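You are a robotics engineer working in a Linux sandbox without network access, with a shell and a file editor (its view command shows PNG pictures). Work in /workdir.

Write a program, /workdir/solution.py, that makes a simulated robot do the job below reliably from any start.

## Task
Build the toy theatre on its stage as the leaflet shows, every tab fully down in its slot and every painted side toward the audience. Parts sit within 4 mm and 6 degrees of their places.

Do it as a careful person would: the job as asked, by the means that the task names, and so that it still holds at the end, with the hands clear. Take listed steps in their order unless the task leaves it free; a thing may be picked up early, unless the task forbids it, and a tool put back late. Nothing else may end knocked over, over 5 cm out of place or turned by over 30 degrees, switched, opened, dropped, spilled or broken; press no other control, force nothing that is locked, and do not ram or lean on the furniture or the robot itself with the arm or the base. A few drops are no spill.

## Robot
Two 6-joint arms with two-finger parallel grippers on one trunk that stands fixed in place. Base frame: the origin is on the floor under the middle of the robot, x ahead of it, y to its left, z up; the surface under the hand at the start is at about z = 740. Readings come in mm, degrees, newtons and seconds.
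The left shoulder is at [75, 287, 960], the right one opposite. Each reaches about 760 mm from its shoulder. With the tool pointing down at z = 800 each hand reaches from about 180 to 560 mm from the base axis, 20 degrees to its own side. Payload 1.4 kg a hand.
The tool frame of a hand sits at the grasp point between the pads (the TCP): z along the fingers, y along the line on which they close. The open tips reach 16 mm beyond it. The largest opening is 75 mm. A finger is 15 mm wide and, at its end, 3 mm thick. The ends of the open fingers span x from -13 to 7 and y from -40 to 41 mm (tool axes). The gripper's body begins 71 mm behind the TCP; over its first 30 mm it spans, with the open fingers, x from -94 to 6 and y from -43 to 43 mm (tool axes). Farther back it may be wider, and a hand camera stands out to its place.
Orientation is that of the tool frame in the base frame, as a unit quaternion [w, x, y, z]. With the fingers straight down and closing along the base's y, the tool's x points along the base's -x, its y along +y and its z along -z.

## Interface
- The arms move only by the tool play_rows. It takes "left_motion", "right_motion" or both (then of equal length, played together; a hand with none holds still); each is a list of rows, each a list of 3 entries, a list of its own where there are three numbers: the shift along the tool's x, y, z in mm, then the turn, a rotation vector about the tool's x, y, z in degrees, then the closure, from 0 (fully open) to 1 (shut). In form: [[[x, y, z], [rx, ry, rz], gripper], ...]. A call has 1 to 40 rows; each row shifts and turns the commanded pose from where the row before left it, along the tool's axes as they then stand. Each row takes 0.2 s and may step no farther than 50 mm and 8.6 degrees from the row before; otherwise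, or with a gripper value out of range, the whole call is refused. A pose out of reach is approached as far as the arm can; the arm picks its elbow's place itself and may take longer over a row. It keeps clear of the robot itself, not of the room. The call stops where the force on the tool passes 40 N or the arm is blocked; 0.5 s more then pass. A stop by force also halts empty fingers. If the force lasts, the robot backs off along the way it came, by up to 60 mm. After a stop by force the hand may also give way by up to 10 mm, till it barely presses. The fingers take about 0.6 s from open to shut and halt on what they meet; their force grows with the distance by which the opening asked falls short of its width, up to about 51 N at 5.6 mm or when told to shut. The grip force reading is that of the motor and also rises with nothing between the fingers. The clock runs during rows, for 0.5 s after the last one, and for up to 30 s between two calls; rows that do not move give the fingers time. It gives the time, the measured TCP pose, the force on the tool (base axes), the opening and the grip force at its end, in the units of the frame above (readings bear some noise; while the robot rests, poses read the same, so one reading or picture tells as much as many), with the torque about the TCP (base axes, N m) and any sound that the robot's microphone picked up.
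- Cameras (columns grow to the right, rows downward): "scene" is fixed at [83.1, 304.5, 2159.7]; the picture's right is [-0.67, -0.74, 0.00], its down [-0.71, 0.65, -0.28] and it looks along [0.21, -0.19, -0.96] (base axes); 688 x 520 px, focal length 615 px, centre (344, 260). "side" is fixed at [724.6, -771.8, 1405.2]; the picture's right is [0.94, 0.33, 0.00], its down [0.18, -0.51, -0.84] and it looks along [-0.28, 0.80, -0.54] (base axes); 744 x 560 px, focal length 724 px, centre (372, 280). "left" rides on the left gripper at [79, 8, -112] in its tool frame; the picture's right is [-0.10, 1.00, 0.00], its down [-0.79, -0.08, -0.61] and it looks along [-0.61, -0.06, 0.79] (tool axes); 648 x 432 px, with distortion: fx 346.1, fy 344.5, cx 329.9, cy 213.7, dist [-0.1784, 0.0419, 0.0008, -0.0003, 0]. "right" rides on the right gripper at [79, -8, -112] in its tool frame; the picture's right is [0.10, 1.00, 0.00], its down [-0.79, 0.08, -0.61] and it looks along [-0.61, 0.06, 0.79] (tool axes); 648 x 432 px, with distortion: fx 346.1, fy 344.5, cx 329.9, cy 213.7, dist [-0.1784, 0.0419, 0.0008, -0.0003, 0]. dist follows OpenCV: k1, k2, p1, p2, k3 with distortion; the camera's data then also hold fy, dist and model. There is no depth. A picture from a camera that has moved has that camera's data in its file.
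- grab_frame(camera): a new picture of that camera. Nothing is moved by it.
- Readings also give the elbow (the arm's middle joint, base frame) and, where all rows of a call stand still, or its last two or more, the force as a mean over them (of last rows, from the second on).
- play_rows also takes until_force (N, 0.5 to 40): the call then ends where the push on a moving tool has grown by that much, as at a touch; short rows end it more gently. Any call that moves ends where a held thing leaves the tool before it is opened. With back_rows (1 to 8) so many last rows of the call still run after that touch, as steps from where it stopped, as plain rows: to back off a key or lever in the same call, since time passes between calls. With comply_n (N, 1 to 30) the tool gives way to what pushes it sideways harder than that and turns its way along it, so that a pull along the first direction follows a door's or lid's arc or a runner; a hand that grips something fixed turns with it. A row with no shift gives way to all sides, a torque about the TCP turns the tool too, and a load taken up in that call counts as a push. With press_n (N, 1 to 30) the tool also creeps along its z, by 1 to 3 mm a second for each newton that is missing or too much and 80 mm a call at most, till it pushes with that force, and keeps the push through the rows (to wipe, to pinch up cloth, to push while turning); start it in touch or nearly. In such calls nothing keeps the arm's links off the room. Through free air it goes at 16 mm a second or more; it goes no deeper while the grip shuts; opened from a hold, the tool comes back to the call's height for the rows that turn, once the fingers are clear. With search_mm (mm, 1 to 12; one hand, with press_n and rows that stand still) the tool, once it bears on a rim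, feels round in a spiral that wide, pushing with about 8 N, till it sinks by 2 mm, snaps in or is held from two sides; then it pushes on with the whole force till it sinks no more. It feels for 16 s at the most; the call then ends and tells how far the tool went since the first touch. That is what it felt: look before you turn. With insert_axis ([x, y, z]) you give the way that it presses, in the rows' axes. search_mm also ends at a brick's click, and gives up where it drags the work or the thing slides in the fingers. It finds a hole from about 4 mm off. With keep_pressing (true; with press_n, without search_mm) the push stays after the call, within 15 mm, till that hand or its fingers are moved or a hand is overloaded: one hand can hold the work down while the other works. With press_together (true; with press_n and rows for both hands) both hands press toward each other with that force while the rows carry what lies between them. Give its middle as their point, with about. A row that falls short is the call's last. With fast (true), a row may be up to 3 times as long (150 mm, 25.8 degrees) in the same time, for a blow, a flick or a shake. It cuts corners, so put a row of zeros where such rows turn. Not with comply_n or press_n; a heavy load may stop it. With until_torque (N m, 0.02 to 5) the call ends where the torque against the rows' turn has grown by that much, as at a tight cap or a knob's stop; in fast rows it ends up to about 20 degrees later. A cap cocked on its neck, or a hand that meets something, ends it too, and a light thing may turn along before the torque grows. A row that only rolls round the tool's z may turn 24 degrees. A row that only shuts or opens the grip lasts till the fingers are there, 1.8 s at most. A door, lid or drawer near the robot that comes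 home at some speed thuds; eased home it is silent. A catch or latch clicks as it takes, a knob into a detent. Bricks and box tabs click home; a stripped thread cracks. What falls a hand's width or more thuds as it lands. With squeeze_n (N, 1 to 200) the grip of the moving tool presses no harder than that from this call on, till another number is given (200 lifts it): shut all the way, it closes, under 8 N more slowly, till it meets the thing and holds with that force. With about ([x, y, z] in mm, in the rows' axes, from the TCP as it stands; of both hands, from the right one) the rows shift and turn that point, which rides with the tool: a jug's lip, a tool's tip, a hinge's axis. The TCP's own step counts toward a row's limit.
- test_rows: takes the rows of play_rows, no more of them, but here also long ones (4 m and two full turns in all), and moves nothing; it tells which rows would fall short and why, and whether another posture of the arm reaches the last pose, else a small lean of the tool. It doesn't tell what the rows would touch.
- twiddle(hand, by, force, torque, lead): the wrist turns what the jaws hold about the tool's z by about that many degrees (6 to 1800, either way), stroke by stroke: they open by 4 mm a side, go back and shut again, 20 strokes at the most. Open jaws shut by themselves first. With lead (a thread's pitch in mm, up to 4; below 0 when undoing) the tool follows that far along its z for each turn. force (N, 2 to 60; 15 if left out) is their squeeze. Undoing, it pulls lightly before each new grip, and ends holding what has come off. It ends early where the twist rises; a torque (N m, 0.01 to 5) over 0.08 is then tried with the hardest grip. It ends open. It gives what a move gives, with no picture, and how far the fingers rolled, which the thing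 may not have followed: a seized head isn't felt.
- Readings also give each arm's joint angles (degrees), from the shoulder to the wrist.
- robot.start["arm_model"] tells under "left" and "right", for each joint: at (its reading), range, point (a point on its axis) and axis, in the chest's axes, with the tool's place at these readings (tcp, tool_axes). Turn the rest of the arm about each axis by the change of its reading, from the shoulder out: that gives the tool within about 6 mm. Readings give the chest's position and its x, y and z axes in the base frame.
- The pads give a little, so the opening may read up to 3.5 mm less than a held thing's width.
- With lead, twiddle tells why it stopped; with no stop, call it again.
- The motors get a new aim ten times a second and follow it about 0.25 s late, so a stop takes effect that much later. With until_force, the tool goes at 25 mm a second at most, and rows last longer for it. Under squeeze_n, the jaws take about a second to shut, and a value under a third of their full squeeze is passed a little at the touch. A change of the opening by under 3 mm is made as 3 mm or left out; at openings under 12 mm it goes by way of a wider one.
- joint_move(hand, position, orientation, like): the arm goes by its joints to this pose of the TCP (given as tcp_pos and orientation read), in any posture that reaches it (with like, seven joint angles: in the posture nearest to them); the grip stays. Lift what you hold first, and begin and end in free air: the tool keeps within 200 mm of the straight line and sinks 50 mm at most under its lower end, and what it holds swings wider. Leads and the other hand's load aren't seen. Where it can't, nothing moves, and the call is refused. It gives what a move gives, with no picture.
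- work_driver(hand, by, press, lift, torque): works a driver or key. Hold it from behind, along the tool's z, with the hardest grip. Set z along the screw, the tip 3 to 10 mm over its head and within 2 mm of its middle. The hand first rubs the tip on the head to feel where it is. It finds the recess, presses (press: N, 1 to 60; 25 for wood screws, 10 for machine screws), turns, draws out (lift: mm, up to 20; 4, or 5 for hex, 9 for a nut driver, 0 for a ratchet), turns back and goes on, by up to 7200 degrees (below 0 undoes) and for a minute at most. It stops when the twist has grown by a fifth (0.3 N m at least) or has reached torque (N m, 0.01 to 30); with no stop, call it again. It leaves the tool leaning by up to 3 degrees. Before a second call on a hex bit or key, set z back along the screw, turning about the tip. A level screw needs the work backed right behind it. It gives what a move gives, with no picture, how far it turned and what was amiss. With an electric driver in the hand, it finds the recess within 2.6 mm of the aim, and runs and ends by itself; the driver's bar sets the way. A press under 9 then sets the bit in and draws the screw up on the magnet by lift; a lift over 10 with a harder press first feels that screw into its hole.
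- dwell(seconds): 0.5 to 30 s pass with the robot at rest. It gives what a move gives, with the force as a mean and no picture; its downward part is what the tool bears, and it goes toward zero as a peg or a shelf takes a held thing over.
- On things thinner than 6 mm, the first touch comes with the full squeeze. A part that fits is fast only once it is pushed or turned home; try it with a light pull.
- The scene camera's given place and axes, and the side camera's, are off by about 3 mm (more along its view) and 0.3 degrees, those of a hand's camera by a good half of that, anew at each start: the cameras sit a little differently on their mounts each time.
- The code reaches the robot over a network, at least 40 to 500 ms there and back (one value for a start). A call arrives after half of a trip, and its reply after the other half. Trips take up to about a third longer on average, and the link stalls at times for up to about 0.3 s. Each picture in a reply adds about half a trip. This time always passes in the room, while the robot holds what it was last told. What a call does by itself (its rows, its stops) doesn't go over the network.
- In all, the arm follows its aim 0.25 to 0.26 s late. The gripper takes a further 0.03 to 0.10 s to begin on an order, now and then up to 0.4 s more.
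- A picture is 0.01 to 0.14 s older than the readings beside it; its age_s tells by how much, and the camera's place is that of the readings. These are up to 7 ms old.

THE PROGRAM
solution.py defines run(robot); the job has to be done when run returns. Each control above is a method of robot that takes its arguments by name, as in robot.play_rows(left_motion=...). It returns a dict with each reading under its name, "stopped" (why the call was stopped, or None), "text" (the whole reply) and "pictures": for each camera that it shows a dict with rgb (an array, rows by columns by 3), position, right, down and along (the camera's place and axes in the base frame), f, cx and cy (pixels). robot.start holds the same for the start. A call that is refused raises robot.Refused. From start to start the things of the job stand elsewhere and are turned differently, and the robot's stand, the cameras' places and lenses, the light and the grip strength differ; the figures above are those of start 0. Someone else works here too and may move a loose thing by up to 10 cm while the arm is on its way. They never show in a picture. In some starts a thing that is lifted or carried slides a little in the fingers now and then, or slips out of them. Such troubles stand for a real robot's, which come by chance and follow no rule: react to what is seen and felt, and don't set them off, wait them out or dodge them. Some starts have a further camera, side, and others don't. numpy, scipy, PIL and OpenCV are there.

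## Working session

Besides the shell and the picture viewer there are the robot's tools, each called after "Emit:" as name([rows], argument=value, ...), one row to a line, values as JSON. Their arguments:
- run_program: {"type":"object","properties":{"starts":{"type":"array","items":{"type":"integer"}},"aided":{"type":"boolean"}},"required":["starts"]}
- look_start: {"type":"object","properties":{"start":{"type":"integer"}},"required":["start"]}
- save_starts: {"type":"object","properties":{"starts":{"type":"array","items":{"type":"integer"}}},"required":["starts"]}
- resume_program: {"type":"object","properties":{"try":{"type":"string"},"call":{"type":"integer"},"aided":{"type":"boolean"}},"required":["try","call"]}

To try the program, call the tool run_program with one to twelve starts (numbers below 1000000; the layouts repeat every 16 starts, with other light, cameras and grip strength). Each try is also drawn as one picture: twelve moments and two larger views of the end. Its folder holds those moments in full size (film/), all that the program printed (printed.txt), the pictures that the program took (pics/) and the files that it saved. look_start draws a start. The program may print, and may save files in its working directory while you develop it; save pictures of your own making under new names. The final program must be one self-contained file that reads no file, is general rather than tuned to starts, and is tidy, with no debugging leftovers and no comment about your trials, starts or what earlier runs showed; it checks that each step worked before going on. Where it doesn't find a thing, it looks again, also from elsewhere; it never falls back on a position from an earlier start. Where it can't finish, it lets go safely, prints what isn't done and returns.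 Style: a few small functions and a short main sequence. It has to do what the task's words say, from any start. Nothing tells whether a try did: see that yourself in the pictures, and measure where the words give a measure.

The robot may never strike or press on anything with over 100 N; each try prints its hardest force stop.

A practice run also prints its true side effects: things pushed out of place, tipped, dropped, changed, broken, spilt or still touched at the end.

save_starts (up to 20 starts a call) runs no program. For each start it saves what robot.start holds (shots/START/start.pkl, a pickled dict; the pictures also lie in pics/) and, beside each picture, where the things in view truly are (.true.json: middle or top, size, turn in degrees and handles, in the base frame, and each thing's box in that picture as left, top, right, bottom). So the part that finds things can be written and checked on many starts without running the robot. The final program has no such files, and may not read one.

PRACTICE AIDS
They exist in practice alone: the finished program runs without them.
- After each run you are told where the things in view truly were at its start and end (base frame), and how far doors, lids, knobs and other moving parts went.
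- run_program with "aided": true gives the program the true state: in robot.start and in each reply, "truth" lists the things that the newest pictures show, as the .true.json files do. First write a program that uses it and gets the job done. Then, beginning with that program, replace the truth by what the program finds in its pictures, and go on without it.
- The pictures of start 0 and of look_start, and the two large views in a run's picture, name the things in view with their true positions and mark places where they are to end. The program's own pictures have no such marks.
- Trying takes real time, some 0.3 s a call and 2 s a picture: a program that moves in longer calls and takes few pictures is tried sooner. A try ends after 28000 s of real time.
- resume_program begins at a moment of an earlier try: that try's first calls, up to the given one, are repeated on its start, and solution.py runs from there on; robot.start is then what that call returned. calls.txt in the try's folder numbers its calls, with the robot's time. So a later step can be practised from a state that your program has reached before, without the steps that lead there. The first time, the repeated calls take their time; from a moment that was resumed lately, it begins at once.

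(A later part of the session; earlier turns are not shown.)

```bash
cd /workdir/src; cat c_vision.py d_kin.py e_arm.py
```

```text
# ---------------------------------------------------------------- seeing

HIDDEN = -1


def camera_pose(picture):
    u, _, v = np.linalg.svd(np.array([picture["right"], picture["down"], picture["along"]]).T)
    T = pose(picture["position"])
    T[:3, :3] = u @ v
    return T


def clip_near(corners, near=15.0):
    kept = []
    for a, b in zip(np.roll(corners, 1, 0), corners):
        if (a[2] < near) != (b[2] < near):
            kept.append(a + (b - a) * (near - a[2]) / (b[2] - a[2]))
        if b[2] >= near:
            kept.append(b)
    return np.array(kept)


class View:
    """An undistorted picture, with the pose of its camera and the robot (as spheres) at that moment."""

    def __init__(self, picture, camera, things, spheres):
        self.pose, self.things, self.spheres = camera, things, spheres
        rgb, self.f = picture["rgb"], picture["f"]
        lens = np.array(picture.get("dist", np.zeros(5)), float)
        self.size = (np.array(rgb.shape[1::-1]) * (1.3 if lens.any() else 1)).astype(int)
        self.centre = self.size / 2
        given = np.array([[self.f, 0, picture["cx"]], [0, picture.get("fy", self.f), picture["cy"]], [0, 0, 1]])
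        plain = np.array([[self.f, 0, self.centre[0]], [0, self.f, self.centre[1]], [0, 0, 1]])
        u, v = cv2.initUndistortRectifyMap(given, lens, None, plain, tuple(self.size), cv2.CV_32FC1)
        self.image = cv2.remap(rgb.astype(np.float32), u, v, cv2.INTER_CUBIC, borderMode=cv2.BORDER_REPLICATE)
        self.outside = (u < 2) | (v < 2) | (u > rgb.shape[1] - 3) | (v > rgb.shape[0] - 3)

    def project(self, local):
        return local[..., :2] / np.maximum(local[..., 2:], 1) * self.f + self.centre

    def lookup(self, table, pixels):
        u, v = np.moveaxis(np.clip(np.rint(pixels), 0, self.size - 1).astype(int), -1, 0)
        return table[v, u]

    def colours(self, points):
        """Red, green and blue at these points of the base frame."""
        return np.moveaxis(self.lookup(self.image, self.project(apply(inv(self.pose), points))), -1, 0).clip(0) + 8

    def robot_nearness(self):
        """1 / depth of the robot in each pixel."""
        nearness = np.zeros(self.outside.shape, np.float32)
        local = apply(inv(self.pose), self.spheres[:, :3])
        for i in np.argsort(-local[:, 2]):
            radius, (u, v) = max(self.spheres[i, 3], 5), self.project(local[i])
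            if local[i, 2] > max(radius, 30) and abs(u) + abs(v) < 4000:
                cv2.circle(nearness, (int(u), int(v)), int(self.f * radius / local[i, 2]), 1 / (local[i, 2] - 4), -1)
        return nearness

    def render(self):
        """Which face of which thing each pixel should show."""
        nearness = self.robot_nearness()
        labels = np.where(nearness > 0, HIDDEN, 0).astype(np.int16)
        for index, thing in enumerate(self.things):
            T = inv(self.pose) @ thing.pose
            for corners, normal, group in thing.faces:
                corners, normal = apply(T, corners), T[:3, :3] @ normal
                if normal @ corners[0] < -1e-6 and corners[:, 2].max() > 15:
                    self.draw(corners, normal / (normal @ corners[0]), 10 * index + group + 1, labels, nearness)
        labels[self.outside] = HIDDEN
        labels[[0, -1]] = labels[:, [0, -1]] = HIDDEN
        return labels

    def draw(self, corners, plane, label, labels, nearness):
        pixels = self.project(corners if corners[:, 2].min() > 15 else clip_near(corners))
        low, high = np.clip([pixels.min(0), pixels.max(0) + 2], 0, self.size).astype(int)
        if (high > low).all():
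            window = np.s_[low[1]:high[1], low[0]:high[0]]
            inside = cv2.fillPoly(np.zeros((high - low)[::-1], np.uint8), [((pixels - low) * 16).astype(np.int32)], 1, shift=4)
            u, v = [(np.arange(low[i], high[i]) - self.centre[i]) / self.f * plane[i] for i in (0, 1)]
            near = np.clip(u + v[:, None] + plane[2], 1 / corners[:, 2].max(), 1 / max(corners[:, 2].min(), 15))
            front = (inside > 0) & (near.astype(np.float32) > nearness[window])
            labels[window][front], nearness[window][front] = label, near[front]

    def outward(self, T, samples):
        """Pixels of edge samples, and the directions in the picture that lead out of their faces."""
        pixels, ahead, inner = [self.project(apply(T, samples[:, :3] + 0.2 * step))
                                for step in (0, samples[:, 3:6], samples[:, 6:9])]
        normals = unit(ahead - pixels) @ [[0, 1], [-1, 0]]
        return pixels, normals * np.sign(((pixels - inner) * normals).sum(1))[:, None]

    def edges(self, body):
        """The clear edge samples of a body and of what stands on it, in its frame, each with a weight."""
        labels, found = self.render(), []
        for index, thing in enumerate(self.things):
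            if body in (thing, thing.parent):
                T = inv(self.pose) @ thing.pose
                pixels, normals = self.outward(T, thing.samples)
                a, b, c, d = [self.lookup(labels, pixels + k * normals) for k in (-2.2, -1.0, 1.4, 2.6)]
                clear = (b == 10 * index + thing.samples[:, 9] + 1) & (a == b) & (b != c) & (c == d) & (c != HIDDEN)
                samples = thing.samples[clear & (apply(T, thing.samples[:, :3])[:, 2] > 30)]
                S = pose() if thing is body else thing.place
                points = apply(S, samples[:, :3])
                weights = np.ones(len(points)) if thing is body else 0.3 / (1 + np.abs(points[:, 2]) / 15) ** 2
                found.append(np.c_[points, samples[:, 3:6] @ S[:3, :3].T, samples[:, 6:9] @ S[:3, :3].T, samples[:, 9], weights])
        return np.vstack(found)

    def measure(self, T, samples, reach):
        """Where the picture has an edge near each sample: pixels, normals, and whether there is one."""
        pixels, normals = self.outward(T, samples)
        across = np.arange(-reach - 1.5, reach + 1.6, 0.5)
        spots = pixels[:, None] + across[:, None] * normals[:, None]
        along = (normals @ [[0, 1], [-1, 0]])[:, None]
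        profile = sum(cv2.remap(self.image, (spots + k * along).astype(np.float32), None, cv2.INTER_CUBIC) for k in (-1, 0, 1)) / 3
        step, offsets = profile[:, 3:] - profile[:, :-3], (across[3:] + across[:-3]) / 2
        strength = np.where(samples[:, 9:10] == Body.SLOT, step.sum(2) / 1.73, norm(step, axis=2))
        best = np.clip((strength * np.exp(-0.5 * (offsets / reach) ** 2)).argmax(1), 1, len(offsets) - 2)
        a, b, c = [strength[np.arange(len(best)), best + k] for k in (-1, 0, 1)]
        offset = offsets[best] + 0.5 * np.clip(0.5 * (a - c) / np.minimum(a - 2 * b + c, -1e-3), -1, 1)
        return pixels + offset[:, None] * normals, normals, b > 4 + 0.06 * profile.mean((1, 2))

    def scores(self, body, grid, blur):
        """How well the body's edges lie on those of the picture after each of a grid of moves."""
        samples = self.edges(body)
        samples = samples[::len(samples) // 400 + 1]
        image = cv2.GaussianBlur(np.log(np.maximum(self.image, 0) + 25), (0, 0), 0.8)
        du, dv = cv2.Sobel(image, -1, 1, 0, scale=1 / 8), cv2.Sobel(image, -1, 0, 1, scale=1 / 8)
        uu, uv, vv = [(a * b).sum(2) for a, b in ((du, du), (du, dv), (dv, dv))]
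        usable = ~self.outside & (self.robot_nearness() < 1 / 150)
        T = inv(self.pose) @ body.pose
        normals = self.outward(T, samples)[1]
        sectors = np.rint(np.arctan2(normals[:, 1], normals[:, 0]) / (np.pi / 8)).astype(int) % 8
        moves, scores = (T @ grid).astype(np.float32), np.zeros(len(grid))
        for sector in np.unique(sectors):
            c, s = np.cos(sector * np.pi / 4), np.sin(sector * np.pi / 4)
            response = np.maximum(float(c) * (uu - vv) + float(2 * s) * uv, 0) / (uu + vv + 0.0015)
            response = cv2.GaussianBlur(response ** 2, (0, 0), blur)
            response = (response - cv2.blur(response, (21, 21))) * usable
            for sample in samples[sectors == sector]:
                local = moves[:, :3, :3] @ sample[:3].astype(np.float32) + moves[:, :3, 3]
                scores += self.lookup(response, self.project(local)) * np.sqrt(sample[10])
        return scores


def search(views, body, grid, blur=1.2, count=3):
    """Some distinct places, each a move of the grid away, where the body fits the views; the best comes first."""
    grid = body.pivot @ grid @ inv(body.pivot)
    scores, corners, found = sum(view.scores(body, grid, blur) for view in views), grid[:, :3] @ np.r_[body.low, 1], []
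    for _ in range(count):
        found.append(body.place @ grid[scores.argmax()])
        scores[norm(corners - corners[scores.argmax()], axis=1) < 2.5] = -np.inf
    return found


class Fit:
    """Moves a body till its edges lie on those in the views; spread says how far it may go about its pivot."""

    def __init__(self, views, body, spread):
        start = body.place @ body.pivot
        for reaches in ((5, 3.5), (2.5, 2, 2)):
            edges = [(view, view.edges(body)) for view in views]
            for reach in reaches:
                seen = [(view, samples, *view.measure(inv(view.pose) @ body.pose, samples, reach))
                        for view, samples in edges if len(samples)]
                for _ in range(4):
                    self.step(body, seen, reach / 5, twist(inv(start) @ body.place @ body.pivot), np.array(spread, float))
        self.place = body.place

    def step(self, body, seen, tolerance, off, spread):
        H, g = np.diag(spread ** -2), off / spread ** 2
        self.count, total = 0, 1e-6
        for view, samples, pixels, normals, found in seen:
            T, points = inv(view.pose) @ body.pose @ body.pivot, apply(inv(body.pivot), samples[:, :3])
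            local = apply(T, points)
            misses = ((view.project(local) - pixels) * normals).sum(1)
            pull = np.c_[normals, -(normals * local[:, :2]).sum(1) / local[:, 2]] * (view.f / local[:, 2:]) @ T[:3, :3]
            J = np.c_[pull, np.radians(np.cross(points, pull))]
            weights = found * samples[:, 10] / (tolerance ** 2 + misses ** 2) / 4
            H, g = H + J.T * weights @ J, g + J.T @ (weights * misses)
            self.count += samples[found & (np.abs(misses) < 0.8), 10].sum()
            total += samples[:, 10].sum()
        move = -np.linalg.solve(H, g)
        body.place = body.place @ body.pivot @ pose(move[:3], move[3:]) @ inv(body.pivot)
        self.share, self.doubt = self.count / total, np.sqrt(np.diag(inv(H)))
        self.merit = 0.7 * self.count - 0.4 * total


def find(views, body, spread, searches, needed, enough=1.0):
    """Fits a body to the views from its believed place, then from ever wider searches till enough of its edges agree."""
    before, best = body.place, None
    for grid in [None] + searches:
        body.place = before
        for body.place in [before] if grid is None else search(views, body, grid):
            fit = Fit(views, body, spread)
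            fit.merit += sum(view.scores(body, pose()[None], 0.6)[0] for view in views) + 4 * (grid is None)
            best = fit if best is None or fit.merit > best.merit else best
        if best.count > needed and best.share > (enough if grid is None else enough - 0.15):
            break
    if best.count < needed or best.share < 0.5:
        body.place = before
        raise Trouble(f"the {body.name} is not seen where it should be")
    body.place = best.place
    return best


# ---------------------------------------------------------------- the arms' geometry

JOINTS = [0, 1, 3, 4, 5, 6]
UPPER_ARM, FOREARM, WRIST, HAND = 264.0, (-60.0, 0, 245.0), 74.0, (44.0, 0, 166.3)
OPENING = 75.0
DOWN = turn_y(180)


def links(q, side):
    """Frames of the shoulder, elbow, the three wrist joints and the tool; side is 1 (left) or -1."""
    shoulder = pose((60, 300 * side, 960), (0, 0, -side * q[0])) @ pose((20, 0, 0), (0, q[1], 0))
    elbow = shoulder @ pose((0, 0, UPPER_ARM), (0, q[2], 0))
    pitch = elbow @ pose(FOREARM, (0, q[3], 0))
    yaw = pitch @ pose((0, 0, WRIST), (side * (90 - q[4]), 0, 0))
    return shoulder, elbow, pitch, yaw, yaw @ turn_z(-side * q[5]) @ pose(HAND)


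def joints(T, side):
    """Joint angles for a tool pose, and the reach in mm that is left over."""
    R = T[:3, :3]
    wrist = T[:3, 3] - R @ HAND - (60, 300 * side, 960)
    heading = np.arctan2(wrist[1], wrist[0])
    c, s = np.cos(heading), np.sin(heading)
    R = np.array([[c, s, 0], [-s, c, 0], [0, 0, 1]]) @ R
    pitch = np.arctan2(R[0, 2], R[2, 2]) % (2 * np.pi)
    c, s = np.cos(pitch), np.sin(pitch)
    roll = np.arctan2(s * R[2, 1] - c * R[0, 1], c * R[0, 0] - s * R[2, 0])
    out, up = np.hypot(wrist[0], wrist[1]) - 20 - WRIST * s, wrist[2] - WRIST * c
    span, forearm = np.hypot(out, up), np.hypot(FOREARM[0], FOREARM[2])
    bend = np.arccos(min(1, max(-1, (span ** 2 - UPPER_ARM ** 2 - forearm ** 2) / (2 * UPPER_ARM * forearm))))
    shoulder = np.arctan2(out, up) - np.arctan2(forearm * np.sin(bend), UPPER_ARM + forearm * np.cos(bend))
    elbow = bend + np.arctan2(-FOREARM[0], FOREARM[2])
    q = [-side * heading, shoulder, elbow, pitch - shoulder - elbow, np.pi / 2 + side * np.arcsin(R[1, 2]), -side * roll]
    return np.degrees(q), UPPER_ARM + forearm - span


def finger_points():
    """Points on the inner and outer faces of a finger whose pad lies in the plane y = 0."""
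    points = []
    for z in (16, 8, 0, -9, -18, -27, -36, -45, -54):
        back = np.interp(-z, (-16, 37, 54), (-5, -55, -92))
        thick = np.interp(-z, (-16, 13, 50), (2.6, 7.6, 24.5))
        for x in np.linspace(7, back, int((7 - back) / 10) + 2):
            points += [(x, y, z, 0) for y in np.linspace(max(0, -z / 16), thick, int(thick / 12) + 2)]
    return np.array(points)


FINGER = finger_points()
HAND_BODY = np.array([(x, y, -74, 13) for x in range(-86, -5, 16) for y in (-30, -15, 0, 15, 30)] + [(-82, 0, -96, 16)]
                     + [(-44, 0, z, 30) for z in range(-105, -181, -25)] + [(x, 0, -122, 8) for x in range(-5, 70, 10)]
                     + [(86, y, -120, 16) for y in (-11, 0, 11)], float)


def moved(T, spheres):
    return np.c_[apply(T, spheres[:, :3]), spheres[:, 3]]


def hand_spheres(opening):
    finger = FINGER + (0, opening / 2, 0, 0)
    carriages = [(x, y * (opening / 2 + 14), -62, 10) for x in range(-83, 0, 16) for y in (1, -1)]
    return np.vstack([finger, finger * (1, -1, 1, 1), carriages, HAND_BODY])


def limb(start, end):
    return np.c_[np.linspace(start, end, 7), np.full(7, 38)]


def between(these, those):
    """The gap between two sets of spheres."""
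    return (cdist(these[:, :3], those[:, :3]) - these[:, 3:] - those[:, 3]).min()


def fold_room(q, side):
    """How far the hand is from coming too near its own upper arm."""
    shoulder, elbow, _, _, tool = links(q, side)
    return between(moved(tool, HAND_BODY), limb(apply(shoulder, (0, 0, -40)), elbow[:3, 3])) - 10


def arm_spheres(q, side, opening):
    """The arm as spheres (x, y, z, radius) in the base frame."""
    shoulder, elbow, pitch, _, tool = links(q, side)
    limbs = limb(apply(shoulder, (0, 0, 70)), elbow[:3, 3]), limb(apply(elbow, (-60, 0, 0)), pitch[:3, 3])
    motor = np.array([(-50, 0, WRIST, 32), (-72, 0, WRIST, 34), (-45, 0, 40, 25)], float)
    return np.vstack([moved(tool, hand_spheres(opening)), moved(pitch, motor), *limbs])


# ---------------------------------------------------------------- moving an arm

FRICTION = np.array([0.25, 0.7, 0.55, 0.35, 0.35, 0.45])   # by how much each joint trails its command


class Arm:
    """One arm. Its joint angles and poses are the true ones as far as known: readings plus offsets."""

    def __init__(self, robot, name, side):
        self.robot, self.name, self.side = robot, name, side
        self.limits = np.array(robot.start["arm_model"][name]["range"], float)[JOINTS]
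        self.offsets, self.trim, self.way, self.eye = np.zeros(6), np.zeros(6), np.zeros(6), None
        self.read(robot.start)
        self.command, self.asked, self.aim, self.landings, self.stance = self.reading, self.opening, None, 0, None
        self.eye = inv(self.reading) @ camera_pose(robot.start["pictures"][name])

    def read(self, reply):
        """Takes the joint angles from a reply, refined by the tool's position, which is given more finely."""
        q = np.array(reply[self.name + "_joint angles"])[JOINTS]
        at = links(q, self.side)[-1][:3, 3]
        J = np.array([links(q + 0.1 * step, self.side)[-1][:3, 3] - at for step in np.eye(6)]).T / 0.1
        self.motors = q + np.linalg.pinv(J, 0.02) @ (reply[self.name + "_tcp_pos"] - at)
        self.opening = reply[self.name + "_grip_width"]
        self.adjust(self.offsets, self.eye)

    def adjust(self, offsets, eye):
        self.offsets, self.eye = offsets, eye
        self.q = self.motors + offsets
        self.pose, self.reading = links(self.q, self.side)[-1], links(self.motors, self.side)[-1]

    def spheres(self):
        return arm_spheres(self.q, self.side, self.opening)

    def solve(self, T, spare=2.0):
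        """Joint angles for a tool pose, or None if it isn't within reach with so much to spare."""
        q, slack = joints(T, self.side)
        room = np.minimum(q - self.offsets - self.limits[:, 0], self.limits[:, 1] - q + self.offsets).min()
        return q if slack > spare and room > 2 + spare / 3 and slack < 390 else None

    def need(self, T):
        q = self.solve(T, 0.5)
        if q is None:
            raise Trouble("a place is out of reach")
        return q

    def play(self, commands, **options):
        """Commands these joint angles, one to a row; returns why the arm stopped early, if it did."""
        rows, T = [], self.command
        for q in commands:
            goal = links(np.clip(q - self.offsets, self.limits[:, 0] + 0.5, self.limits[:, 1] - 0.5), self.side)[-1]
            move = twist(inv(T) @ goal)
            count = int(max(norm(move[:3]) / 48, norm(move[3:]) / 8.3)) + 1
            for left in range(count, 0, -1):
                step = twist(inv(T) @ goal) / left
                rows.append([step[:3].tolist(), step[3:].tolist(), float(np.clip(1 - self.asked / OPENING, 0, 1))])
                T = T @ pose(step[:3], step[3:])
        for first in range(0, len(rows), 40):
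            reply = self.robot.play_rows(**{self.name + "_motion": rows[first:first + 40]}, **options)
            self.read(reply)
            reason = reply["stopped"] or next((key for key in reply if "out of reach" in key), None)
            if reason:
                self.command = self.reading
                return reason
        self.command = T

    def follow(self, path, **options):
        """Runs along joint angles, commanding each joint ahead by its friction."""
        commands, previous = [], self.q
        for q in path:
            self.way = np.clip(self.way + (q - previous) / 0.15, -1, 1)
            commands.append(q + self.way * FRICTION)
            previous = q
        return self.play(commands, **options)

    def line(self, start, end, step):
        """Joint angles along a straight line between tool poses."""
        move = twist(inv(start) @ end)
        count = int(max(norm(move[:3]), 4 * norm(move[3:])) / step) + 1
        return [self.need(start @ pose(move[:3] * i / count, move[3:] * i / count)) for i in range(1, count + 1)]

    def glide(self, T, step=8):
        return self.follow(self.line(self.pose, T, step))

    def settle(self, T):
        """Comes down on a pose with every joint sliding, so that friction leaves an error that can be learnt."""
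        q, above = self.need(T), self.need(raised(T, 10))
        again = self.aim is not None and norm(self.aim[0][:3, 3] - T[:3, 3]) < 25
        self.landings = self.landings + 1 if again else 0
        self.trim = self.trim if again else self.trim / 2
        self.way = self.aim[1] if again else np.where(np.abs(q - above) > 0.05, np.sign(q - above), 1)
        lead = FRICTION + self.trim
        self.play([above + self.way * (self.trim - FRICTION - 0.5)] * 3 + [
            above + (q - above) * t + self.way * (lead - max(0, 0.5 - 0.8 * t)) for t in (0.25, 0.5, 0.75, 1)])
        self.trim = np.clip(self.trim - self.way * (self.q - q) / min(1.2 + self.landings, 3.5), -2.5, 2.5)
        self.aim = T, self.way, np.where(np.abs(q - above) > 0.3, FRICTION + self.trim, lead)

    def sink(self, depth):
        """Goes on down from where the arm last settled."""
        T, way, lead = self.aim
        self.aim = raised(T, -depth), way, lead
        return self.play([q + way * lead for q in self.line(T, self.aim[0], 3.5)])

    def shove(self, T, distance):
        """Goes along x from a pose against a steady load, leading each joint by as much as it has lagged."""
        lead = np.zeros(6)
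        for x in [*np.linspace(0, distance, int(abs(distance) / 4) + 2), distance, distance]:
            q = self.need(pose((x, 0, 0)) @ T)
            if self.play([q + lead]):
                break
            lead = np.clip(lead + 0.7 * (q - self.q), -9, 9)
        self.glide(pose((-6 * np.sign(distance), 0, 0)) @ self.pose, 3)

    def grip(self, opening):
        self.asked = opening
        row = [[0, 0, 0], [0, 0, 0], float(np.clip(1 - opening / OPENING, 0, 1))]
        self.read(self.robot.play_rows(**{self.name + "_motion": [row] * 3}))
```

```bash
cd /workdir/src; cat f_cell.py g_survey.py
```

```text
# ---------------------------------------------------------------- both arms among the things

BOARD_SPREAD, FLAT_SPREAD = (5, 5, 5, 1, 1, 1.5), (8, 8, 0.5, 0.1, 0.1, 3)
BOARD_SEARCHES = [pose_grid((6, 6, 5, 0, 0, 0), (1, 1, 1, 1, 1, 1)), pose_grid((16, 16, 4, 0, 0, 3), (2, 2, 4, 1, 1, 1)),
                  pose_grid((50, 50, 0, 0, 0, 8), (2, 2, 1, 1, 1, 2))]
LEVERS = (8, 8, 7, 4, 3, 2)   # mm by which a degree of each joint may move the hand


def stretch(start, end):
    return np.linspace(start, end, int(np.abs(end - start) @ LEVERS / 22) + 2)[1:]


def eye_pose(position, target, roll):
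    """A hand camera's pose that shows the target in the part of the picture that the fingers leave free."""
    along = unit(np.subtract(target, position))
    right = unit(np.cross((0, 0, 1), along))
    T = pose(position)
    T[:3, :3] = np.c_[right, np.cross(along, right), along]
    return T @ turn_z(roll) @ turn_x(-17)


class Cell:
    """The robot and the kit: looking, and getting about without touching anything."""

    def __init__(self, robot):
        self.robot, self.kit, self.scene_error, self.random = robot, Kit(), pose(), np.random.default_rng(0)
        self.arms = {1: Arm(robot, "left", 1), -1: Arm(robot, "right", -1)}

    def view(self, arm=None):
        name = arm.name if arm else "scene"
        picture = self.robot.grab_frame(camera=name)["pictures"][name]
        spheres = np.vstack([each.spheres() for each in self.arms.values()])
        camera = arm.pose @ arm.eye if arm else self.scene_error @ camera_pose(picture)
        return View(picture, camera, self.kit.things + STAND, spheres)

    def locate(self, view, thing, spread=BOARD_SPREAD):
        """Finds a board, or the beam, anew near where it was, if the view can show enough of it."""
        if view.edges(thing)[:, 10].sum() > 50:
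            thing.place = thing.place if thing.parent else levelled(thing.place, thing.first[2, 3])
            return find([view], thing, spread, BOARD_SEARCHES, 30, 0.85)

    def anchor(self, view, thing):
        """Corrects the view's own pose by a board, if it can show enough of that."""
        known, fit = thing.place, self.locate(view, thing)
        view.pose, view.spheres = known @ inv(thing.place) @ view.pose, moved(known @ inv(thing.place), view.spheres)
        thing.place = known
        return fit

    def held(self, arm):
        return next((thing for thing in self.kit.things if thing.parent is arm), None)

    def bulk(self, arm, q, opening, load=True):
        """The arm in this posture, with what it holds, as spheres."""
        spheres, part = arm_spheres(q, arm.side, opening), self.held(arm)
        return np.vstack([spheres, dots(part, links(q, arm.side)[-1] @ part.place)]) if part and load else spheres

    def gap(self, spheres, without):
        return min(thing.distance(spheres) for thing in self.kit.things + self.kit.room if thing is not without)

    def apart(self, arm, spheres):
        """How far these spheres of one arm are from the other arm."""
        other = self.arms[-arm.side]
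        return between(*[each[(each[:, 3] > 0) | (np.arange(len(each)) % 4 == 0)]
                         for each in (spheres, self.bulk(other, other.q, other.opening))])

    def clearance(self, arm, q, opening, load=True):
        spheres = self.bulk(arm, q, opening, load)
        return min(40, self.gap(spheres, self.held(arm)), self.apart(arm, spheres) - 15, fold_room(q, arm.side))

    def lift(self, arm, T, opening):
        """Joint angles along the free way straight up from a tool pose."""
        way = []
        for height in range(0, 181, 15):
            q = arm.solve(raised(T, height), 0.5)
            if q is None or height and self.clearance(arm, q, opening, load=False) < 1:
                break
            way.append(q)
        return way

    def waypoints(self, arm, start, end):
        """Some postures above the work, near both ends of a move and between them."""
        poses = [pose(self.random.uniform((-200, -150, 0), (30, 150, 230))) @ links(start + share * (end - start), arm.side)[-1]
                 @ pose(turn=self.random.normal(0, 10, 3)) for share in self.random.choice((0, 0.3, 0.7, 1), 150)]
        return [q for q in map(arm.solve, poses + [home(arm.side)]) if q is not None]

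    def route(self, arm, T, opening):
        """The shortest roomy way to a tool pose: straight up, across by the joints, and straight down; or None."""
        def blocked(i, j):
            for q in [nodes[j], *stretch(nodes[j], nodes[i])[::-4], *stretch(nodes[j], nodes[i])]:
                if q.tobytes() not in room:
                    room[q.tobytes()] = self.clearance(arm, q, opening)
                if room[q.tobytes()] < least:
                    return True

        up, down = self.lift(arm, arm.pose, opening) or [arm.q], self.lift(arm, T, opening) or [arm.need(T)]
        nodes, room = np.array(up + self.waypoints(arm, up[0], down[0]) + down[::-1]), {}
        rails = [(i, i + 1) for i in [*range(len(up) - 1), *range(len(nodes) - len(down), len(nodes) - 1)]]
        levels = np.array([self.clearance(arm, q, opening) for q in nodes])
        for least, tries in ((22, 40), (12, 80), (4, 250)):
            lengths = (cdist(nodes * LEVERS, nodes * LEVERS) + 60) * np.outer(levels > least, levels > least)
            for i, j in rails:
                lengths[i, j] = 20
            for _ in range(tries):
                before, corners = dijkstra(lengths, indices=0, return_predecessors=True)[1], [len(nodes) - 1]
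                while corners[0] > 0:
                    corners.insert(0, before[corners[0]])
                if corners[0] < 0:
                    break
                legs = list(zip(corners, corners[1:]))
                bad = next((leg for leg in legs if leg not in rails and blocked(*leg)), None)
                if bad is None:
                    return [q for i, j in legs for q in (
                        [nodes[j]] if (i, j) in rails else [nodes[i], *stretch(nodes[i], nodes[j]), nodes[j]])]
                lengths[bad] = 0

    def travel(self, arm, T, opening=None):
        """Takes an arm to a tool pose; an idle other arm makes room where it has to."""
        other = self.arms[-arm.side]
        arm.asked = arm.asked if opening is None else opening
        width = max(arm.asked, arm.opening)
        if not self.held(other) and self.apart(arm, self.bulk(arm, arm.need(T), width)) < 60:
            self.withdraw(other)
        path = self.route(arm, T, width)
        if path is None and not self.held(other) and self.withdraw(other):
            path = self.route(arm, T, width)
        self.go(arm, path)

    def go(self, arm, path):
        stop = arm.follow(path + path[-1:]) if path else "there is no free way"
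        if stop:
            raise Trouble(stop)

    def withdraw(self, arm):
        """Takes an arm home; tells whether it had to move."""
        away = norm(arm.pose[:3, 3] - home(arm.side)[:3, 3]) > 40
        if away:
            self.go(arm, self.route(arm, home(arm.side), arm.opening))
        return away


def home(side):
    return pose((270, 400 * side, 1020), (0, -10, 0)) @ DOWN


# ---------------------------------------------------------------- finding the kit, and the arms' own errors

# x, y, z of the tool over the stage's middle, and its sideways tilt, pitch and roll
SURVEY = [(-70, 60, 210, 0, -10, 0), (-50, 70, 190, 10, 0, -90), (-20, 20, 150, 40, 0, -90), (-90, 40, 110, 5, 0, -90),
          (-60, -20, 150, 10, 0, 80), (-150, 110, 150, 15, -25, -20), (-110, 280, 200, 0, -5, 0),
          (-60, 330, 190, 0, 0, -90)]


def clear_view(cell):
    """Takes both hands up and out to their sides."""
    for arm in sorted(cell.arms.values(), key=lambda arm: -arm.side * arm.pose[1, 3]):
        goal = home(arm.side)
        up = [q for q in (arm.solve(raised(arm.pose, h)) for h in np.arange(0, 1020 - arm.pose[2, 3], 20)) if q is not None]
        start = up[-1] if up else arm.q
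        arm.follow(up + list(np.linspace(start, arm.need(goal), int(np.abs(start - arm.need(goal)).max() / 4) + 2)))
        x, y, z, w = Rotation.from_matrix(goal[:3, :3]).as_quat()
        arm.read(cell.robot.joint_move(hand=arm.name, position=goal[:3, 3].tolist(), orientation=[w, x, y, z]))
        arm.command = goal


def find_stage(cell):
    kit = cell.kit
    for _ in range(3):
        view = cell.view()
        kit.lay_out(pose((450, 0, STAGE_TOP)))
        kit.stage.place = search([view], kit.stage, pose_grid((170, 260, 0, 0, 0, 8), (4, 4, 1, 1, 1, 2)), 1.5)[0]
        fit = Fit([view], kit.stage, FLAT_SPREAD)
        if fit.share > 0.5:
            return kit.lay_out(levelled(kit.stage.place, STAGE_TOP))
    raise Trouble("the stage is not seen")


def sighting(cell, arm, thing):
    """The arm's joint readings and its camera's pose as seen from a board, or None."""
    view, known = cell.view(arm), thing.place
    pivot = inv(known) @ view.pose
    thing.place = search([view], thing, pivot @ pose_grid((0, 0, 0, 9, 9, 6), (1, 1, 1, 0.5, 0.5, 1.5)) @ inv(pivot), 2)[0]
    Fit([view], thing, (20, 20, 20, 5, 5, 5))
    fit = Fit([view], thing, (20, 20, 20, 5, 5, 5))
    seen, thing.place = known @ inv(thing.place) @ view.pose, known
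    return (arm, arm.motors, inv(cell.kit.stage.place) @ seen) if fit.count > 80 and fit.share > 0.7 else None


def survey_pose(cell, arm, x, y, z, tilt, pitch, roll):
    """A tool pose over the arm's own side of the kit, drawn back till it is within reach."""
    T = cell.kit.stage.place @ pose((x, y * arm.side, z)) @ turn_x(-tilt * arm.side) @ turn_y(pitch) @ turn_z(roll * arm.side)
    for back in range(0, 170, 20):
        q = arm.solve(pose((-back, 0, 0)) @ T @ DOWN, 20)
        if q is not None and cell.clearance(arm, q, 20) > 30:
            return pose((-back, 0, 0)) @ T @ DOWN


def calibrate(cell):
    """Looks at the boards from several postures, and works out the joints' offsets and the cameras' places."""
    kit, sightings = cell.kit, []
    stage, eyes = kit.stage.place, {side: arm.eye for side, arm in cell.arms.items()}

    def stage_at(x):
        return turn_z(x[4]) @ stage @ pose(x[:3], (0, 0, x[3]))

    def errors_of(arm, x):
        own = x[5:17] if arm.side > 0 else x[17:]
        return own[:6], pose(own[6:9], own[9:]) @ eyes[arm.side]

    def misfit(x):
        misses = [x / np.r_[6, 6, 4, 0.5, 2, np.tile([2.5] * 6 + [1.6] * 3 + [0.2] * 3, 2)]]
        for arm, q, seen in sightings:
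            offsets, eye = errors_of(arm, x)
            miss = twist(inv(stage_at(x) @ seen) @ links(q + offsets, arm.side)[-1] @ eye) / (1, 1, 1, 0.2, 0.2, 0.2)
            misses.append(miss / (1 + miss @ miss / 30) ** 0.25)
        return np.concatenate(misses)

    for side, arm in cell.arms.items():
        for numbers in SURVEY:
            T = survey_pose(cell, arm, *numbers)
            if T is not None:
                cell.travel(arm, T, 20)
                sightings += filter(None, [sighting(cell, arm, kit.racks[side] if numbers[1] > 200 else kit.stage)])
                found = least_squares(misfit, np.zeros(29)).x
                for each in cell.arms.values():
                    each.adjust(*errors_of(each, found))
                kit.lay_out(stage_at(found))
        if sum(each is arm for each, _, _ in sightings) < 3:
            raise Trouble("a hand camera does not find the stage")
        cell.withdraw(arm)
    cell.scene_error = kit.stage.place @ inv(stage)


def spot_beam(kit, view):
    """Finds the lying beam in the scene picture as a red bar."""
    grid = kit.stage.first @ pose((-120, 0, 5)) @ pose_grid((180, 400, 0, 0, 0, 45), (4, 8, 1, 1, 1, 3))
    probes = [(x, y, -0.5 if x else 1) for x in (-26, 0, 26) for y in range(-120, 121, 20)] + [(0, 146, -1), (0, -146, -1)]
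    scores = 0
    for x, y, weight in probes:
        red, green, blue = view.colours(grid[:, :3, :3] @ (x, y, 0) + grid[:, :3, 3])
        scores += weight * np.clip((red - 2 * green + blue) / (red + green + blue), 0, 0.25)
    if scores.max() < 0.7:
        raise Trouble("the beam is not seen")
    kit.lay_beam(kit.lying(grid[scores.argmax()]))


def overview(cell):
    """With the hands out of the way, finds again in the scene picture what lies loose."""
    for arm in cell.arms.values():
        if not cell.held(arm):
            cell.withdraw(arm)
    view = cell.view()
    if cell.kit.beam.parent is None:
        spot_beam(cell.kit, view)
    for thing in cell.kit.boards:
        cell.locate(view, thing, FLAT_SPREAD)


def beam_evidence(view, T):
    """How well a view bears out a pose of the beam: swags on the upper half of its front, a dark slot on top."""
    camera, evidence = apply(inv(T), view.pose[:3, 3]), 0
    if unit(camera - (-11, 0, 12))[0] < -0.25:
        upper, lower = [view.colours(apply(T, [(-11, y, z) for y in range(-100, 101)])) for z in (15, 5.5)]
        evidence += np.log(upper[1]).std() - np.log(lower[1]).std() - 0.05
    if unit(camera - (0, 0, 24))[2] > 0.25:
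        slot, beside = [view.colours(apply(T, [(0, y + at, 24) for y in range(-10, 11)])) for at in (0, 40)]
        evidence += min(np.log(beside[0].mean() / slot[0].mean()), 0.6) - 0.2
    return evidence


def inspect_beam(cell):
    """Looks at the lying beam from near, to tell which of its faces is which."""
    def worth(view):
        way = unit(view.pose[:3, 3] - centre)
        side = np.sign(way[0]) * 11.0
        points = [centre + unit(beam.place[:3, 1]) * y + (side, 0, z) for y in range(-110, 111, 20) for z in (-8, 11)]
        labels = view.lookup(view.render(), view.project(apply(inv(view.pose), points)))
        return np.mean((labels - 1) // 10 == view.things.index(beam)) ** 2 * min(1, 2.5 * norm(np.cross(way, beam.place[:3, 1])[2]))

    beam, middle = cell.kit.beam, cell.kit.beam.middle
    centre, arm = (beam.place @ middle)[:3, 3], cell.arms[1 if beam.place[1, 3] > 0 else -1]
    turns = [middle @ turn_y(roll) @ turn_z(facing) @ inv(middle) for roll in (0, 90, 180, 270) for facing in (0, 180)]
    for azimuths in ((0, 30, -30), (180, 150, 210)):
        posts = viewpoints(cell, arm, centre, (280, 340, 400), azimuths, (55, 68), (0, 90, -90, 45, -45))
        if take_post(cell, arm, posts, worth) > 0.5:
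            view = cell.view(arm)
            for _ in range(2):
                cell.anchor(view, beam)
                cell.kit.lay_beam(max((beam.place @ turn for turn in turns), key=lambda T: beam_evidence(view, T)))
            if beam_evidence(view, beam.place) > 0.1:
                return
        cell.withdraw(arm)
    raise Trouble("neither the beam's slot nor its pattern is seen")


def survey(cell):
    clear_view(cell)
    find_stage(cell)
    calibrate(cell)
    overview(cell)
    inspect_beam(cell)
```

```bash
cd /workdir/src; cat h_plan.py i_work.py j_move.py k_main.py
```

```text
# ---------------------------------------------------------------- choosing grips and viewpoints

PINCH = pose((-1, 0, 5))   # the middle of the pads, in the tool's frame


def outlook(cell, arm, T):
    """How many edge samples of the nearest board the hand's own camera has in its picture."""
    thing = min(cell.kit.boards, key=lambda thing: norm(thing.pose[:3, 3] - T[:3, 3]))
    x, y, z = apply(inv(T @ arm.eye) @ thing.pose, thing.samples[thing.samples[:, 2] > -0.1, :3]).T
    return ((np.abs(x) < z) & (y > -0.62 * z) & (y < 0.2 * z)).sum()


def exits(part, G):
    """Tool poses in the part's frame, nearest first, to which the open hand can slide off it from this grip."""
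    fingers, found = hand_spheres(0), []
    for angle in (0, 30, -30, 60, -60):
        way = apply(turn_y(angle), (0, 0, -1))
        away = (G @ pose(way * distance) for distance in range(20, 151, 10))
        found += itertools.islice((E for E in away if part.distance(moved(part.pose @ E, fingers)) > 13), 1)
    return sorted(found, key=lambda E: norm((E - G)[:3, 3]) - 0.5 * (part.pose @ E)[2, 3])


class Stance:
    """How well (cost) a hand fits at a part in some place, how wide it may open there, and where it comes and goes."""

    def __init__(self, cell, arm, part, place, G):
        def room(q):
            spheres = arm_spheres(q, arm.side, self.opening)
            return min(cell.gap(spheres, part), between(spheres, part.parent.spheres()) - 8 if offered else np.inf)

        self.arm, self.grip, self.cost, T = arm, G, np.inf, place @ G
        offered = isinstance(part.parent, Arm) and np.allclose(place, part.pose)
        postures = [arm.solve(T, 8), arm.solve(raised(T, 15), 5), arm.solve(raised(T, 36), 1)]
        if any(q is None or fold_room(q, arm.side) < 10 for q in postures):
            return
        for extra in (26, 18, 12, 7):
            self.opening = part.thickness + extra
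            gap = min(map(room, postures))
            if gap > 1.5 + extra / 10:
                break
        else:
            return
        for self.exit in exits(part, G):
            way = [arm.solve(place @ E, 3) for E in (self.exit, (self.exit + G) / 2)]
            if all(q is not None and room(q) > min(gap, 5) for q in way):
                slack, seen = joints(raised(T, 20), arm.side)[1], outlook(cell, arm, raised(T, 20))
                self.cost = 40 / extra + 8 / min(gap, 8) + 100 / slack + 300 / (seen + 20) + norm((self.exit - G)[:3, 3]) / 50
                return


def grips(part, holds):
    """Tool poses in the part's frame that take it by its faces at these holds, each with a cost."""
    found = []
    for hold, facing, tilt in itertools.product(holds, (90, -90), range(-80, 81, 10)):
        G = hold @ turn_x(tilt) @ turn_z(facing) @ DOWN @ inv(PINCH)
        if part.distance(moved(part.pose @ G, HAND_BODY)) > 8:
            found.append((G, (tilt / 35) ** 2 + abs(hold[1, 3]) / 25))
    return sorted(found, key=lambda grip: grip[1])


def lean(part):
    """How a hand leans, in the part's frame, to get past the robot's shelf; the closing fingers then tip the part."""
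    pinch = pose((part.pose @ part.middle)[:3, 3] + (0, 0, 5))
    angle = 0 if part.parent else np.clip(0.65 * (232 - pinch[0, 3]), 0, 25)
    return inv(part.pose) @ raised(pinch, angle / 3.3) @ turn_y(angle) @ inv(pinch) @ part.pose


def best_grip(cell, part, start, end, holds=None, arms=None):
    """The least cost at which one hand takes a part from one pose to another, and its stances at both."""
    least, best, tip = np.inf, None, lean(part) if np.allclose(start, part.pose) else pose()
    arms = arms or [arm for arm in cell.arms.values() if arm is not part.parent]
    for (G, cost), arm in itertools.product(grips(part, holds or part.holds), arms):
        if cost < least - 9 and all(arm.solve(T @ G, 8) is not None for T in (start @ tip, end)):
            stances = Stance(cell, arm, part, start, tip @ G), Stance(cell, arm, part, end, G)
            cost += sum(stance.cost for stance in stances) - arm.side * (end @ G)[1, 0]
            if cost < least:
                least, best = cost, stances
    return least, best


def free_slots(kit, part):
    for holder in kit.boards:
        for slot, thickness, length in holder.slots:
            taken = any(thing.parent is holder and norm(thing.place[:2, 3] - slot[:2, 3]) < 10 for thing in kit.things)
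            if thickness == part.tab[0] and length >= part.tab[1] and not taken:
                yield holder, slot


def next_move(cell, part):
    """Cost, seat and stances for taking a part to its goal, or to a free slot from which another grip can go on."""
    seat = cell.kit.goal(part)
    goal = seat[0].pose @ seat[1]
    cost, stances = best_grip(cell, part, part.pose, goal)
    best = cost, seat, stances
    for holder, slot in free_slots(cell.kit, part) if cost > 21 else ():
        cost, stances = best_grip(cell, part, part.pose, holder.pose @ slot)
        if cost < best[0] - 9:
            cost += best_grip(cell, part, holder.pose @ slot, goal)[0] + 8 * (holder is not cell.kit.stage)
            best = min(best, (cost, (holder, slot), stances), key=lambda move: move[0])
    return best


def viewpoints(cell, arm, target, distances, azimuths, elevations, rolls):
    """Free tool poses from which an arm's camera looks at a point; azimuths go from the front to the arm's side."""
    for distance, azimuth, elevation in itertools.product(distances, azimuths, elevations):
        way = apply(turn_z(-azimuth * arm.side) @ turn_y(elevation), (-distance, 0, 0))
        for roll in rolls:
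            T = eye_pose(target + way, target, roll * arm.side) @ inv(arm.eye)
            q = arm.solve(T, 10)
            if q is not None and cell.clearance(arm, q, arm.opening) > 25:
                yield T
                break


def take_post(cell, arm, posts, worth):
    """Takes a hand to the one of these poses whose view is worth most, unless its present view will do; tells the worth."""
    def rating(q):
        view.pose = links(q, arm.side)[-1] @ arm.eye
        view.spheres = np.vstack([arm_spheres(q, arm.side, arm.opening), cell.arms[-arm.side].spheres()])
        return worth(view)

    view = View(cell.robot.start["pictures"][arm.name], pose(), cell.kit.things + STAND, None)
    if rating(arm.q) < 0.8:
        ranked = sorted(posts, key=lambda T: np.abs(arm.need(T) - arm.q).sum() / 3000 - rating(arm.need(T)))
        path = next(filter(None, (cell.route(arm, T, arm.opening) for T in ranked[:6])), None)
        if path:
            cell.go(arm, path)
    return rating(arm.q)


def post_watcher(cell, watcher, part, base):
    """Takes the idle hand to where its camera sees the held part and the board under it."""
    def worth(view):
        own, ground = view.edges(part), view.edges(base)
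        upright, low = np.abs(own[:, 5]) > 0.5, own[:, 2] < part.low[2] + 45
        way = apply(inv(part.pose), view.pose[:3, 3])
        seen = min((upright & low).sum() * part.spacing / 48, (~upright).sum() * part.spacing / 60, ground[:, 10].sum() / 120, 1)
        return seen * min(1, 270 / norm(way)) * min(1, 1.4 * abs(unit(way)[0]))

    target = apply(part.pose, (0, 0, 5 + part.high[2] / 4))
    take_post(cell, watcher, viewpoints(cell, watcher, target, (210, 270, 340, 420), (-40, -15, 10, 30, 50, 65, 85),
                                        (15, 30, 45), (0, 35, -35)), worth)
# ---------------------------------------------------------------- taking and setting parts

IN_HAND, IN_SLOT = (1.5, 0.4, 1.5, 0.3, 1.5, 0.4), (1, 1, 1.5, 1, 1, 1)
HAND_SEARCHES = [pose_grid((9, 0, 9, 0, 10, 0), (1, 1, 1, 1, 1, 1)), pose_grid((21, 0, 21, 0, 30, 0), (1.5, 1, 1.5, 1, 1, 1))]
SLOT_SEARCHES = [pose_grid((1, 1, 0, 0, 4, 0), (0.5, 1, 1, 1, 0.25, 1)), raised(pose_grid((0, 3, 6, 20, 3, 0), (1, 1, 1, 1, 0.5, 1)), 6)]
NUDGES = [(0, 0), (0, 0), (1.2, 0), (-1.2, 0), (0, 1.2), (0, -1.2), (2.2, 0), (-2.2, 0)]


def approach(cell, part, stance):
    """Puts the open fingers on both sides of a part, after a look from just off it."""
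    arm = stance.arm
    for _ in range(3):
        believed = part.pose
        cell.travel(arm, believed @ stance.exit, stance.opening)
        cell.locate(cell.view(arm), part.base)
        if norm(((part.pose - believed) @ stance.grip)[:3, 3]) < 9:
            arm.glide(raised(part.pose @ stance.grip, 12))
            return arm.settle(part.pose @ stance.grip)
    raise Trouble("the hand does not come to lie over it")


def leave(stance):
    """Opens the fingers and slides them off a part."""
    stance.arm.grip(stance.opening)
    stance.arm.glide(stance.arm.pose @ inv(stance.grip) @ stance.exit, 6)


def pick(cell, part, stances):
    """Takes a part up, or over from the other hand."""
    arm, pinch, giver = stances[0].arm, stances[1].grip @ PINCH, part.parent
    approach(cell, part, stances[0])
    arm.grip(0)
    check_hold(arm, part)
    x, _, z, _, turn, _ = twist(inv(arm.pose @ PINCH) @ part.pose @ pinch)
    part.put(arm, PINCH @ pose((x, 0, z), (0, turn, 0)) @ inv(pinch), pinch)
    arm.stance = stances[1]
    if isinstance(giver, Arm):
        leave(giver.stance)
        cell.withdraw(giver)
    else:
        arm.glide(raised(arm.pose, TAB + 12), 4)
    check_hold(arm, part)


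def check_hold(arm, part):
    if not 0.4 * part.thickness < arm.opening < part.thickness + 2:
        raise Trouble("it is not between the fingers")


def both_views(cell, arm, holder):
    """A picture from each hand; the first places the holder's board, and the board places the second."""
    own, other = cell.view(arm), cell.view(cell.arms[-arm.side])
    views = [view for view, place in ((own, cell.locate), (other, cell.anchor)) if place(view, holder.base)]
    if holder.parent:
        find(views, holder, IN_SLOT, SLOT_SEARCHES, 12)
    return views


def watch(cell, arm, part, holder):
    """Measures a held part, which can only have slid in the plane of the pads, and the holder under it."""
    check_hold(arm, part)
    views = both_views(cell, arm, holder)
    x, _, z, _, turn, _ = twist(inv(PINCH) @ part.place @ part.pivot)
    part.place = PINCH @ pose((x, 0, z), (0, turn, 0)) @ inv(part.pivot)
    find(views, part, IN_HAND, HAND_SEARCHES, 12, 0.9)


def tab_error(part, seat):
    """How far the ends of the part's tab lie beside where they belong, and how high the part is above its seat."""
    ends = np.array([(0, part.tab[1] / 2, -TAB), (0, -part.tab[1] / 2, -TAB)])
    off = apply(inv(seat) @ part.pose, ends) - ends
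    return np.abs(off[:, :2]).max(), off[:, 2].max()


def insert(cell, arm, part, holder, slot):
    """Lines a held part up over its slot and lowers it; where it stays on the rim, tries again a little aside."""
    def seat():
        return holder.pose @ slot @ pose((*nudge, 0))

    def tool(height):
        return raised(seat(), part.depth + height) @ inv(part.place)

    nudge = 0, 0
    cell.travel(arm, tool(22))
    post_watcher(cell, cell.arms[-arm.side], part, holder.base)
    arm.settle(tool(12))
    watch(cell, arm, part, holder)
    for nudge in NUDGES:
        for allowed in (0.8, 0.9, 1.0, 1.2):
            for _ in range(5):
                arm.settle(tool(4))
                if tab_error(part, seat())[0] < allowed - 0.1:
                    break
            watch(cell, arm, part, holder)
            miss, height = tab_error(part, seat())
            if miss < allowed:
                break
        arm.sink(height - part.depth + 8)
        if tab_error(part, seat())[1] < part.depth - 2.5:
            arm.sink(part.depth - 3)
        height = tab_error(part, seat())[1]
        if height < 3.2:
            return
        arm.glide(raised(arm.pose, part.depth + 10 - height), 4)
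    raise Trouble("it does not go into its place")


def release(cell, arm, part, holder, slot):
    """Lets go of a part and measures how it sits."""
    part.put(holder, slot)
    leave(arm.stance)
    find(both_views(cell, arm, holder), part, IN_SLOT, SLOT_SEARCHES, 12)


def straighten(cell, arm, part, holder, slot):
    """Where a tall card leans in its slot, stands it upright between fingers that stop short of gripping it."""
    for _ in range(2):
        if seated(cell.kit, part) and abs((inv(slot) @ part.place @ part.middle)[0, 3]) > 2.8:
            part.place = slot
            approach(cell, part, arm.stance)
            arm.grip(part.thickness + 2.5)
            release(cell, arm, part, holder, slot)


def seated(kit, part):
    holder, slot = kit.goal(part)
    off = np.abs(twist(inv(slot) @ part.place))
    return part.parent is holder and off[:3].max() < 3 and off[3:].max() < 4.5


def set_part(cell, part):
    for _ in range(5):
        if seated(cell.kit, part):
            return
        if not isinstance(part.parent, Arm) or part.seat is None:
            cost, part.seat, stances = next_move(cell, part)
            if cost == np.inf:
                raise Trouble("no grip reaches both its place and its goal")
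            pick(cell, part, stances)
        arm = part.parent
        insert(cell, arm, part, *part.seat)
        release(cell, arm, part, *part.seat)
        straighten(cell, arm, part, *part.seat)
    raise Trouble("it does not sit fully down")


# ---------------------------------------------------------------- the beam

def lay_down(cell, arm, part, spot):
    cell.travel(arm, raised(spot, 25) @ inv(part.place))
    arm.settle(raised(spot, 6) @ inv(part.place))
    arm.sink(12)
    check_hold(arm, part)
    cell.kit.lay_beam(spot)
    leave(arm.stance)


def park_beam(cell, beam):
    """Lays the beam across the middle of a rack, rather not with its pattern turned away."""
    least, best = np.inf, None
    for (side, rack), turn in itertools.product(cell.kit.racks.items(), (0, 180)):
        spot = cell.kit.lying(rack.place @ pose((0, 12 * side, 0), (0, 0, turn)))
        if cell.gap(dots(beam, raised(spot, 20)), beam) > 10:
            cost, stances = best_grip(cell, beam, beam.pose, spot)
            if cost - 10 * spot[0, 0] < least:
                least, best = cost - 10 * spot[0, 0], (stances, spot)
    if best is None:
        raise Trouble("the beam cannot be laid on a rack")
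    pick(cell, beam, best[0])
    lay_down(cell, beam.parent, beam, best[1])


def offer_beam(cell, beam):
    """Takes up the beam that isn't upright, off its middle, and holds it out with its top toward the other hand."""
    holder, slot = cell.kit.goal(beam)
    holds = [hold @ pose((0, y, 0)) for hold in beam.holds[::3] for y in (70, -70)]
    least, best = np.inf, None
    for (side, giver), tilt, turn, x in itertools.product(cell.arms.items(), (45, 80), (90, -90), (340, 400)):
        meeting = pose((x, 0, 1030)) @ turn_x(-side * tilt) @ turn_z(turn) @ pose(turn=twist(beam.pose)[3:]) @ inv(beam.middle)
        if meeting[2, 2] > -0.3 and side * meeting[1, 2] < -0.5:
            cost, stances = best_grip(cell, beam, beam.pose, meeting, holds, [giver])
            cost += best_grip(cell, beam, meeting, holder.pose @ slot, arms=[cell.arms[-side]])[0]
            if cost < least:
                least, best = cost, (stances, meeting)
    if best is None:
        raise Trouble("the beam cannot be passed from hand to hand")
    pick(cell, beam, best[0])
    cell.travel(beam.parent, best[1] @ inv(beam.place))


def set_beam(cell, beam):
    if beam.parent is None:
        overview(cell)
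        inspect_beam(cell)
        beam.seat = None
        if beam.place[2, 2] < 0.5:
            offer_beam(cell, beam)
        elif next_move(cell, beam)[0] == np.inf:
            park_beam(cell, beam)
    set_part(cell, beam)


# ---------------------------------------------------------------- bringing far boards within reach

NEAR = {"stage": 432, "left rack": 398, "right rack": 420}   # x of a board's middle at which all its slots are in reach


def pull_near(cell, handle, *needed):
    """Where needed parts are out of reach, pulls a board nearer, with a finger behind a part that stands in it."""
    thing, beam = handle.parent, cell.kit.beam
    if thing.place[0, 3] < NEAR[thing.name] + 8 or all(next_move(cell, part)[0] < 26 for part in needed):
        return
    for _ in range(4):
        overview(cell)
        distance = thing.place[0, 3] - NEAR[thing.name]
        if distance < 8:
            return
        pulled, points = pose((-distance, 0, 0)), dots(beam, beam.place)
        swept = min(thing.distance(points + (x, 0, 0, 0)) for x in np.linspace(0, distance, 12))
        if swept < 6 and points[:, 2].min() < MAT_TOP + 8:
            park_beam(cell, beam)
        cost, stances = best_grip(cell, handle, handle.pose, pulled @ handle.pose, [pose((0, -handle.place[1, 3], 16))])
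        if cost == np.inf:
            break
        approach(cell, handle, stances[0])
        stances[0].arm.shove(handle.pose @ stances[0].grip, -distance - (stances[0].opening - CARD) / 2)
        thing.place = pulled @ thing.place
        leave(stances[1])
    raise Trouble(f"the {thing.name} does not come within reach")


def push_back(cell, thing):
    """Pushes a board back toward where it stood, with shut fingertips on its front, beside its middle to steer it."""
    def tool():
        aside = 4 * twist(inv(thing.first) @ thing.place)[5]
        front = thing.place @ pose((thing.low[0] - 12, np.clip(aside, -40, 40), -7))
        return front @ turn_y(-pitch) @ turn_z(roll) @ DOWN @ pose((1, 0, -16))

    def fits(T):
        q = arm.solve(T, 8)
        return q is not None and cell.gap(arm_spheres(q, arm.side, 0), None) > 4

    arm = cell.arms[1 if thing.place[1, 3] > 0 else -1]
    for _ in range(5):
        distance = min(thing.first[0, 3] - thing.place[0, 3], 50)
        if distance < 18:
            return
        for pitch, roll in itertools.product((20, 10, 30, 0, 40), (90, -90)):
            if fits(tool()) and fits(raised(tool(), 30)) and arm.solve(pose((distance + 12, 0, 0)) @ tool()) is not None:
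                break
        else:
            break
        cell.travel(arm, raised(tool(), 30), 0)
        cell.locate(cell.view(arm), thing)
        arm.settle(tool())
        arm.shove(tool(), distance + 9)
        thing.place = pose((distance, 0, 0)) @ thing.place
        arm.glide(pose((-10, 0, 30)) @ arm.pose)
        cell.locate(cell.view(arm), thing)
    raise Trouble(f"the {thing.name} is not back in its place")


# ---------------------------------------------------------------- the job

STEPS = [(pull_near, "crest", "left curtain", "right curtain"), (pull_near, "wave", "backdrop"), (set_part, "bridge"),
         (set_part, "gondola"), (set_part, "wave"), (pull_near, "wave", "backdrop"), (set_part, "harlequin"),
         (set_part, "lady"), (set_part, "clown"), (set_part, "doctor"), (set_part, "pink house"),
         (set_part, "orange house"), (set_part, "backdrop"), (set_part, "left curtain"), (set_part, "right curtain"),
         (set_part, "left column"), (set_part, "right column"), (set_beam, "beam"), (set_part, "crest")]


def attempt(cell, step, *things):
    """Does a step; after trouble, takes the free hands away, finds the kit again and tries anew."""
    for _ in range(2):
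        try:
            return step(cell, *things)
        except Trouble as trouble:
            print(f"Trying again: {trouble}.")
            overview(cell)
    step(cell, *things)


def run(robot):
    cell = Cell(robot)
    survey(cell)
    for step, *names in STEPS:
        attempt(cell, step, *[cell.kit.parts[name] for name in names])
    for thing in cell.kit.boards:
        attempt(cell, push_back, thing)
    overview(cell)
```

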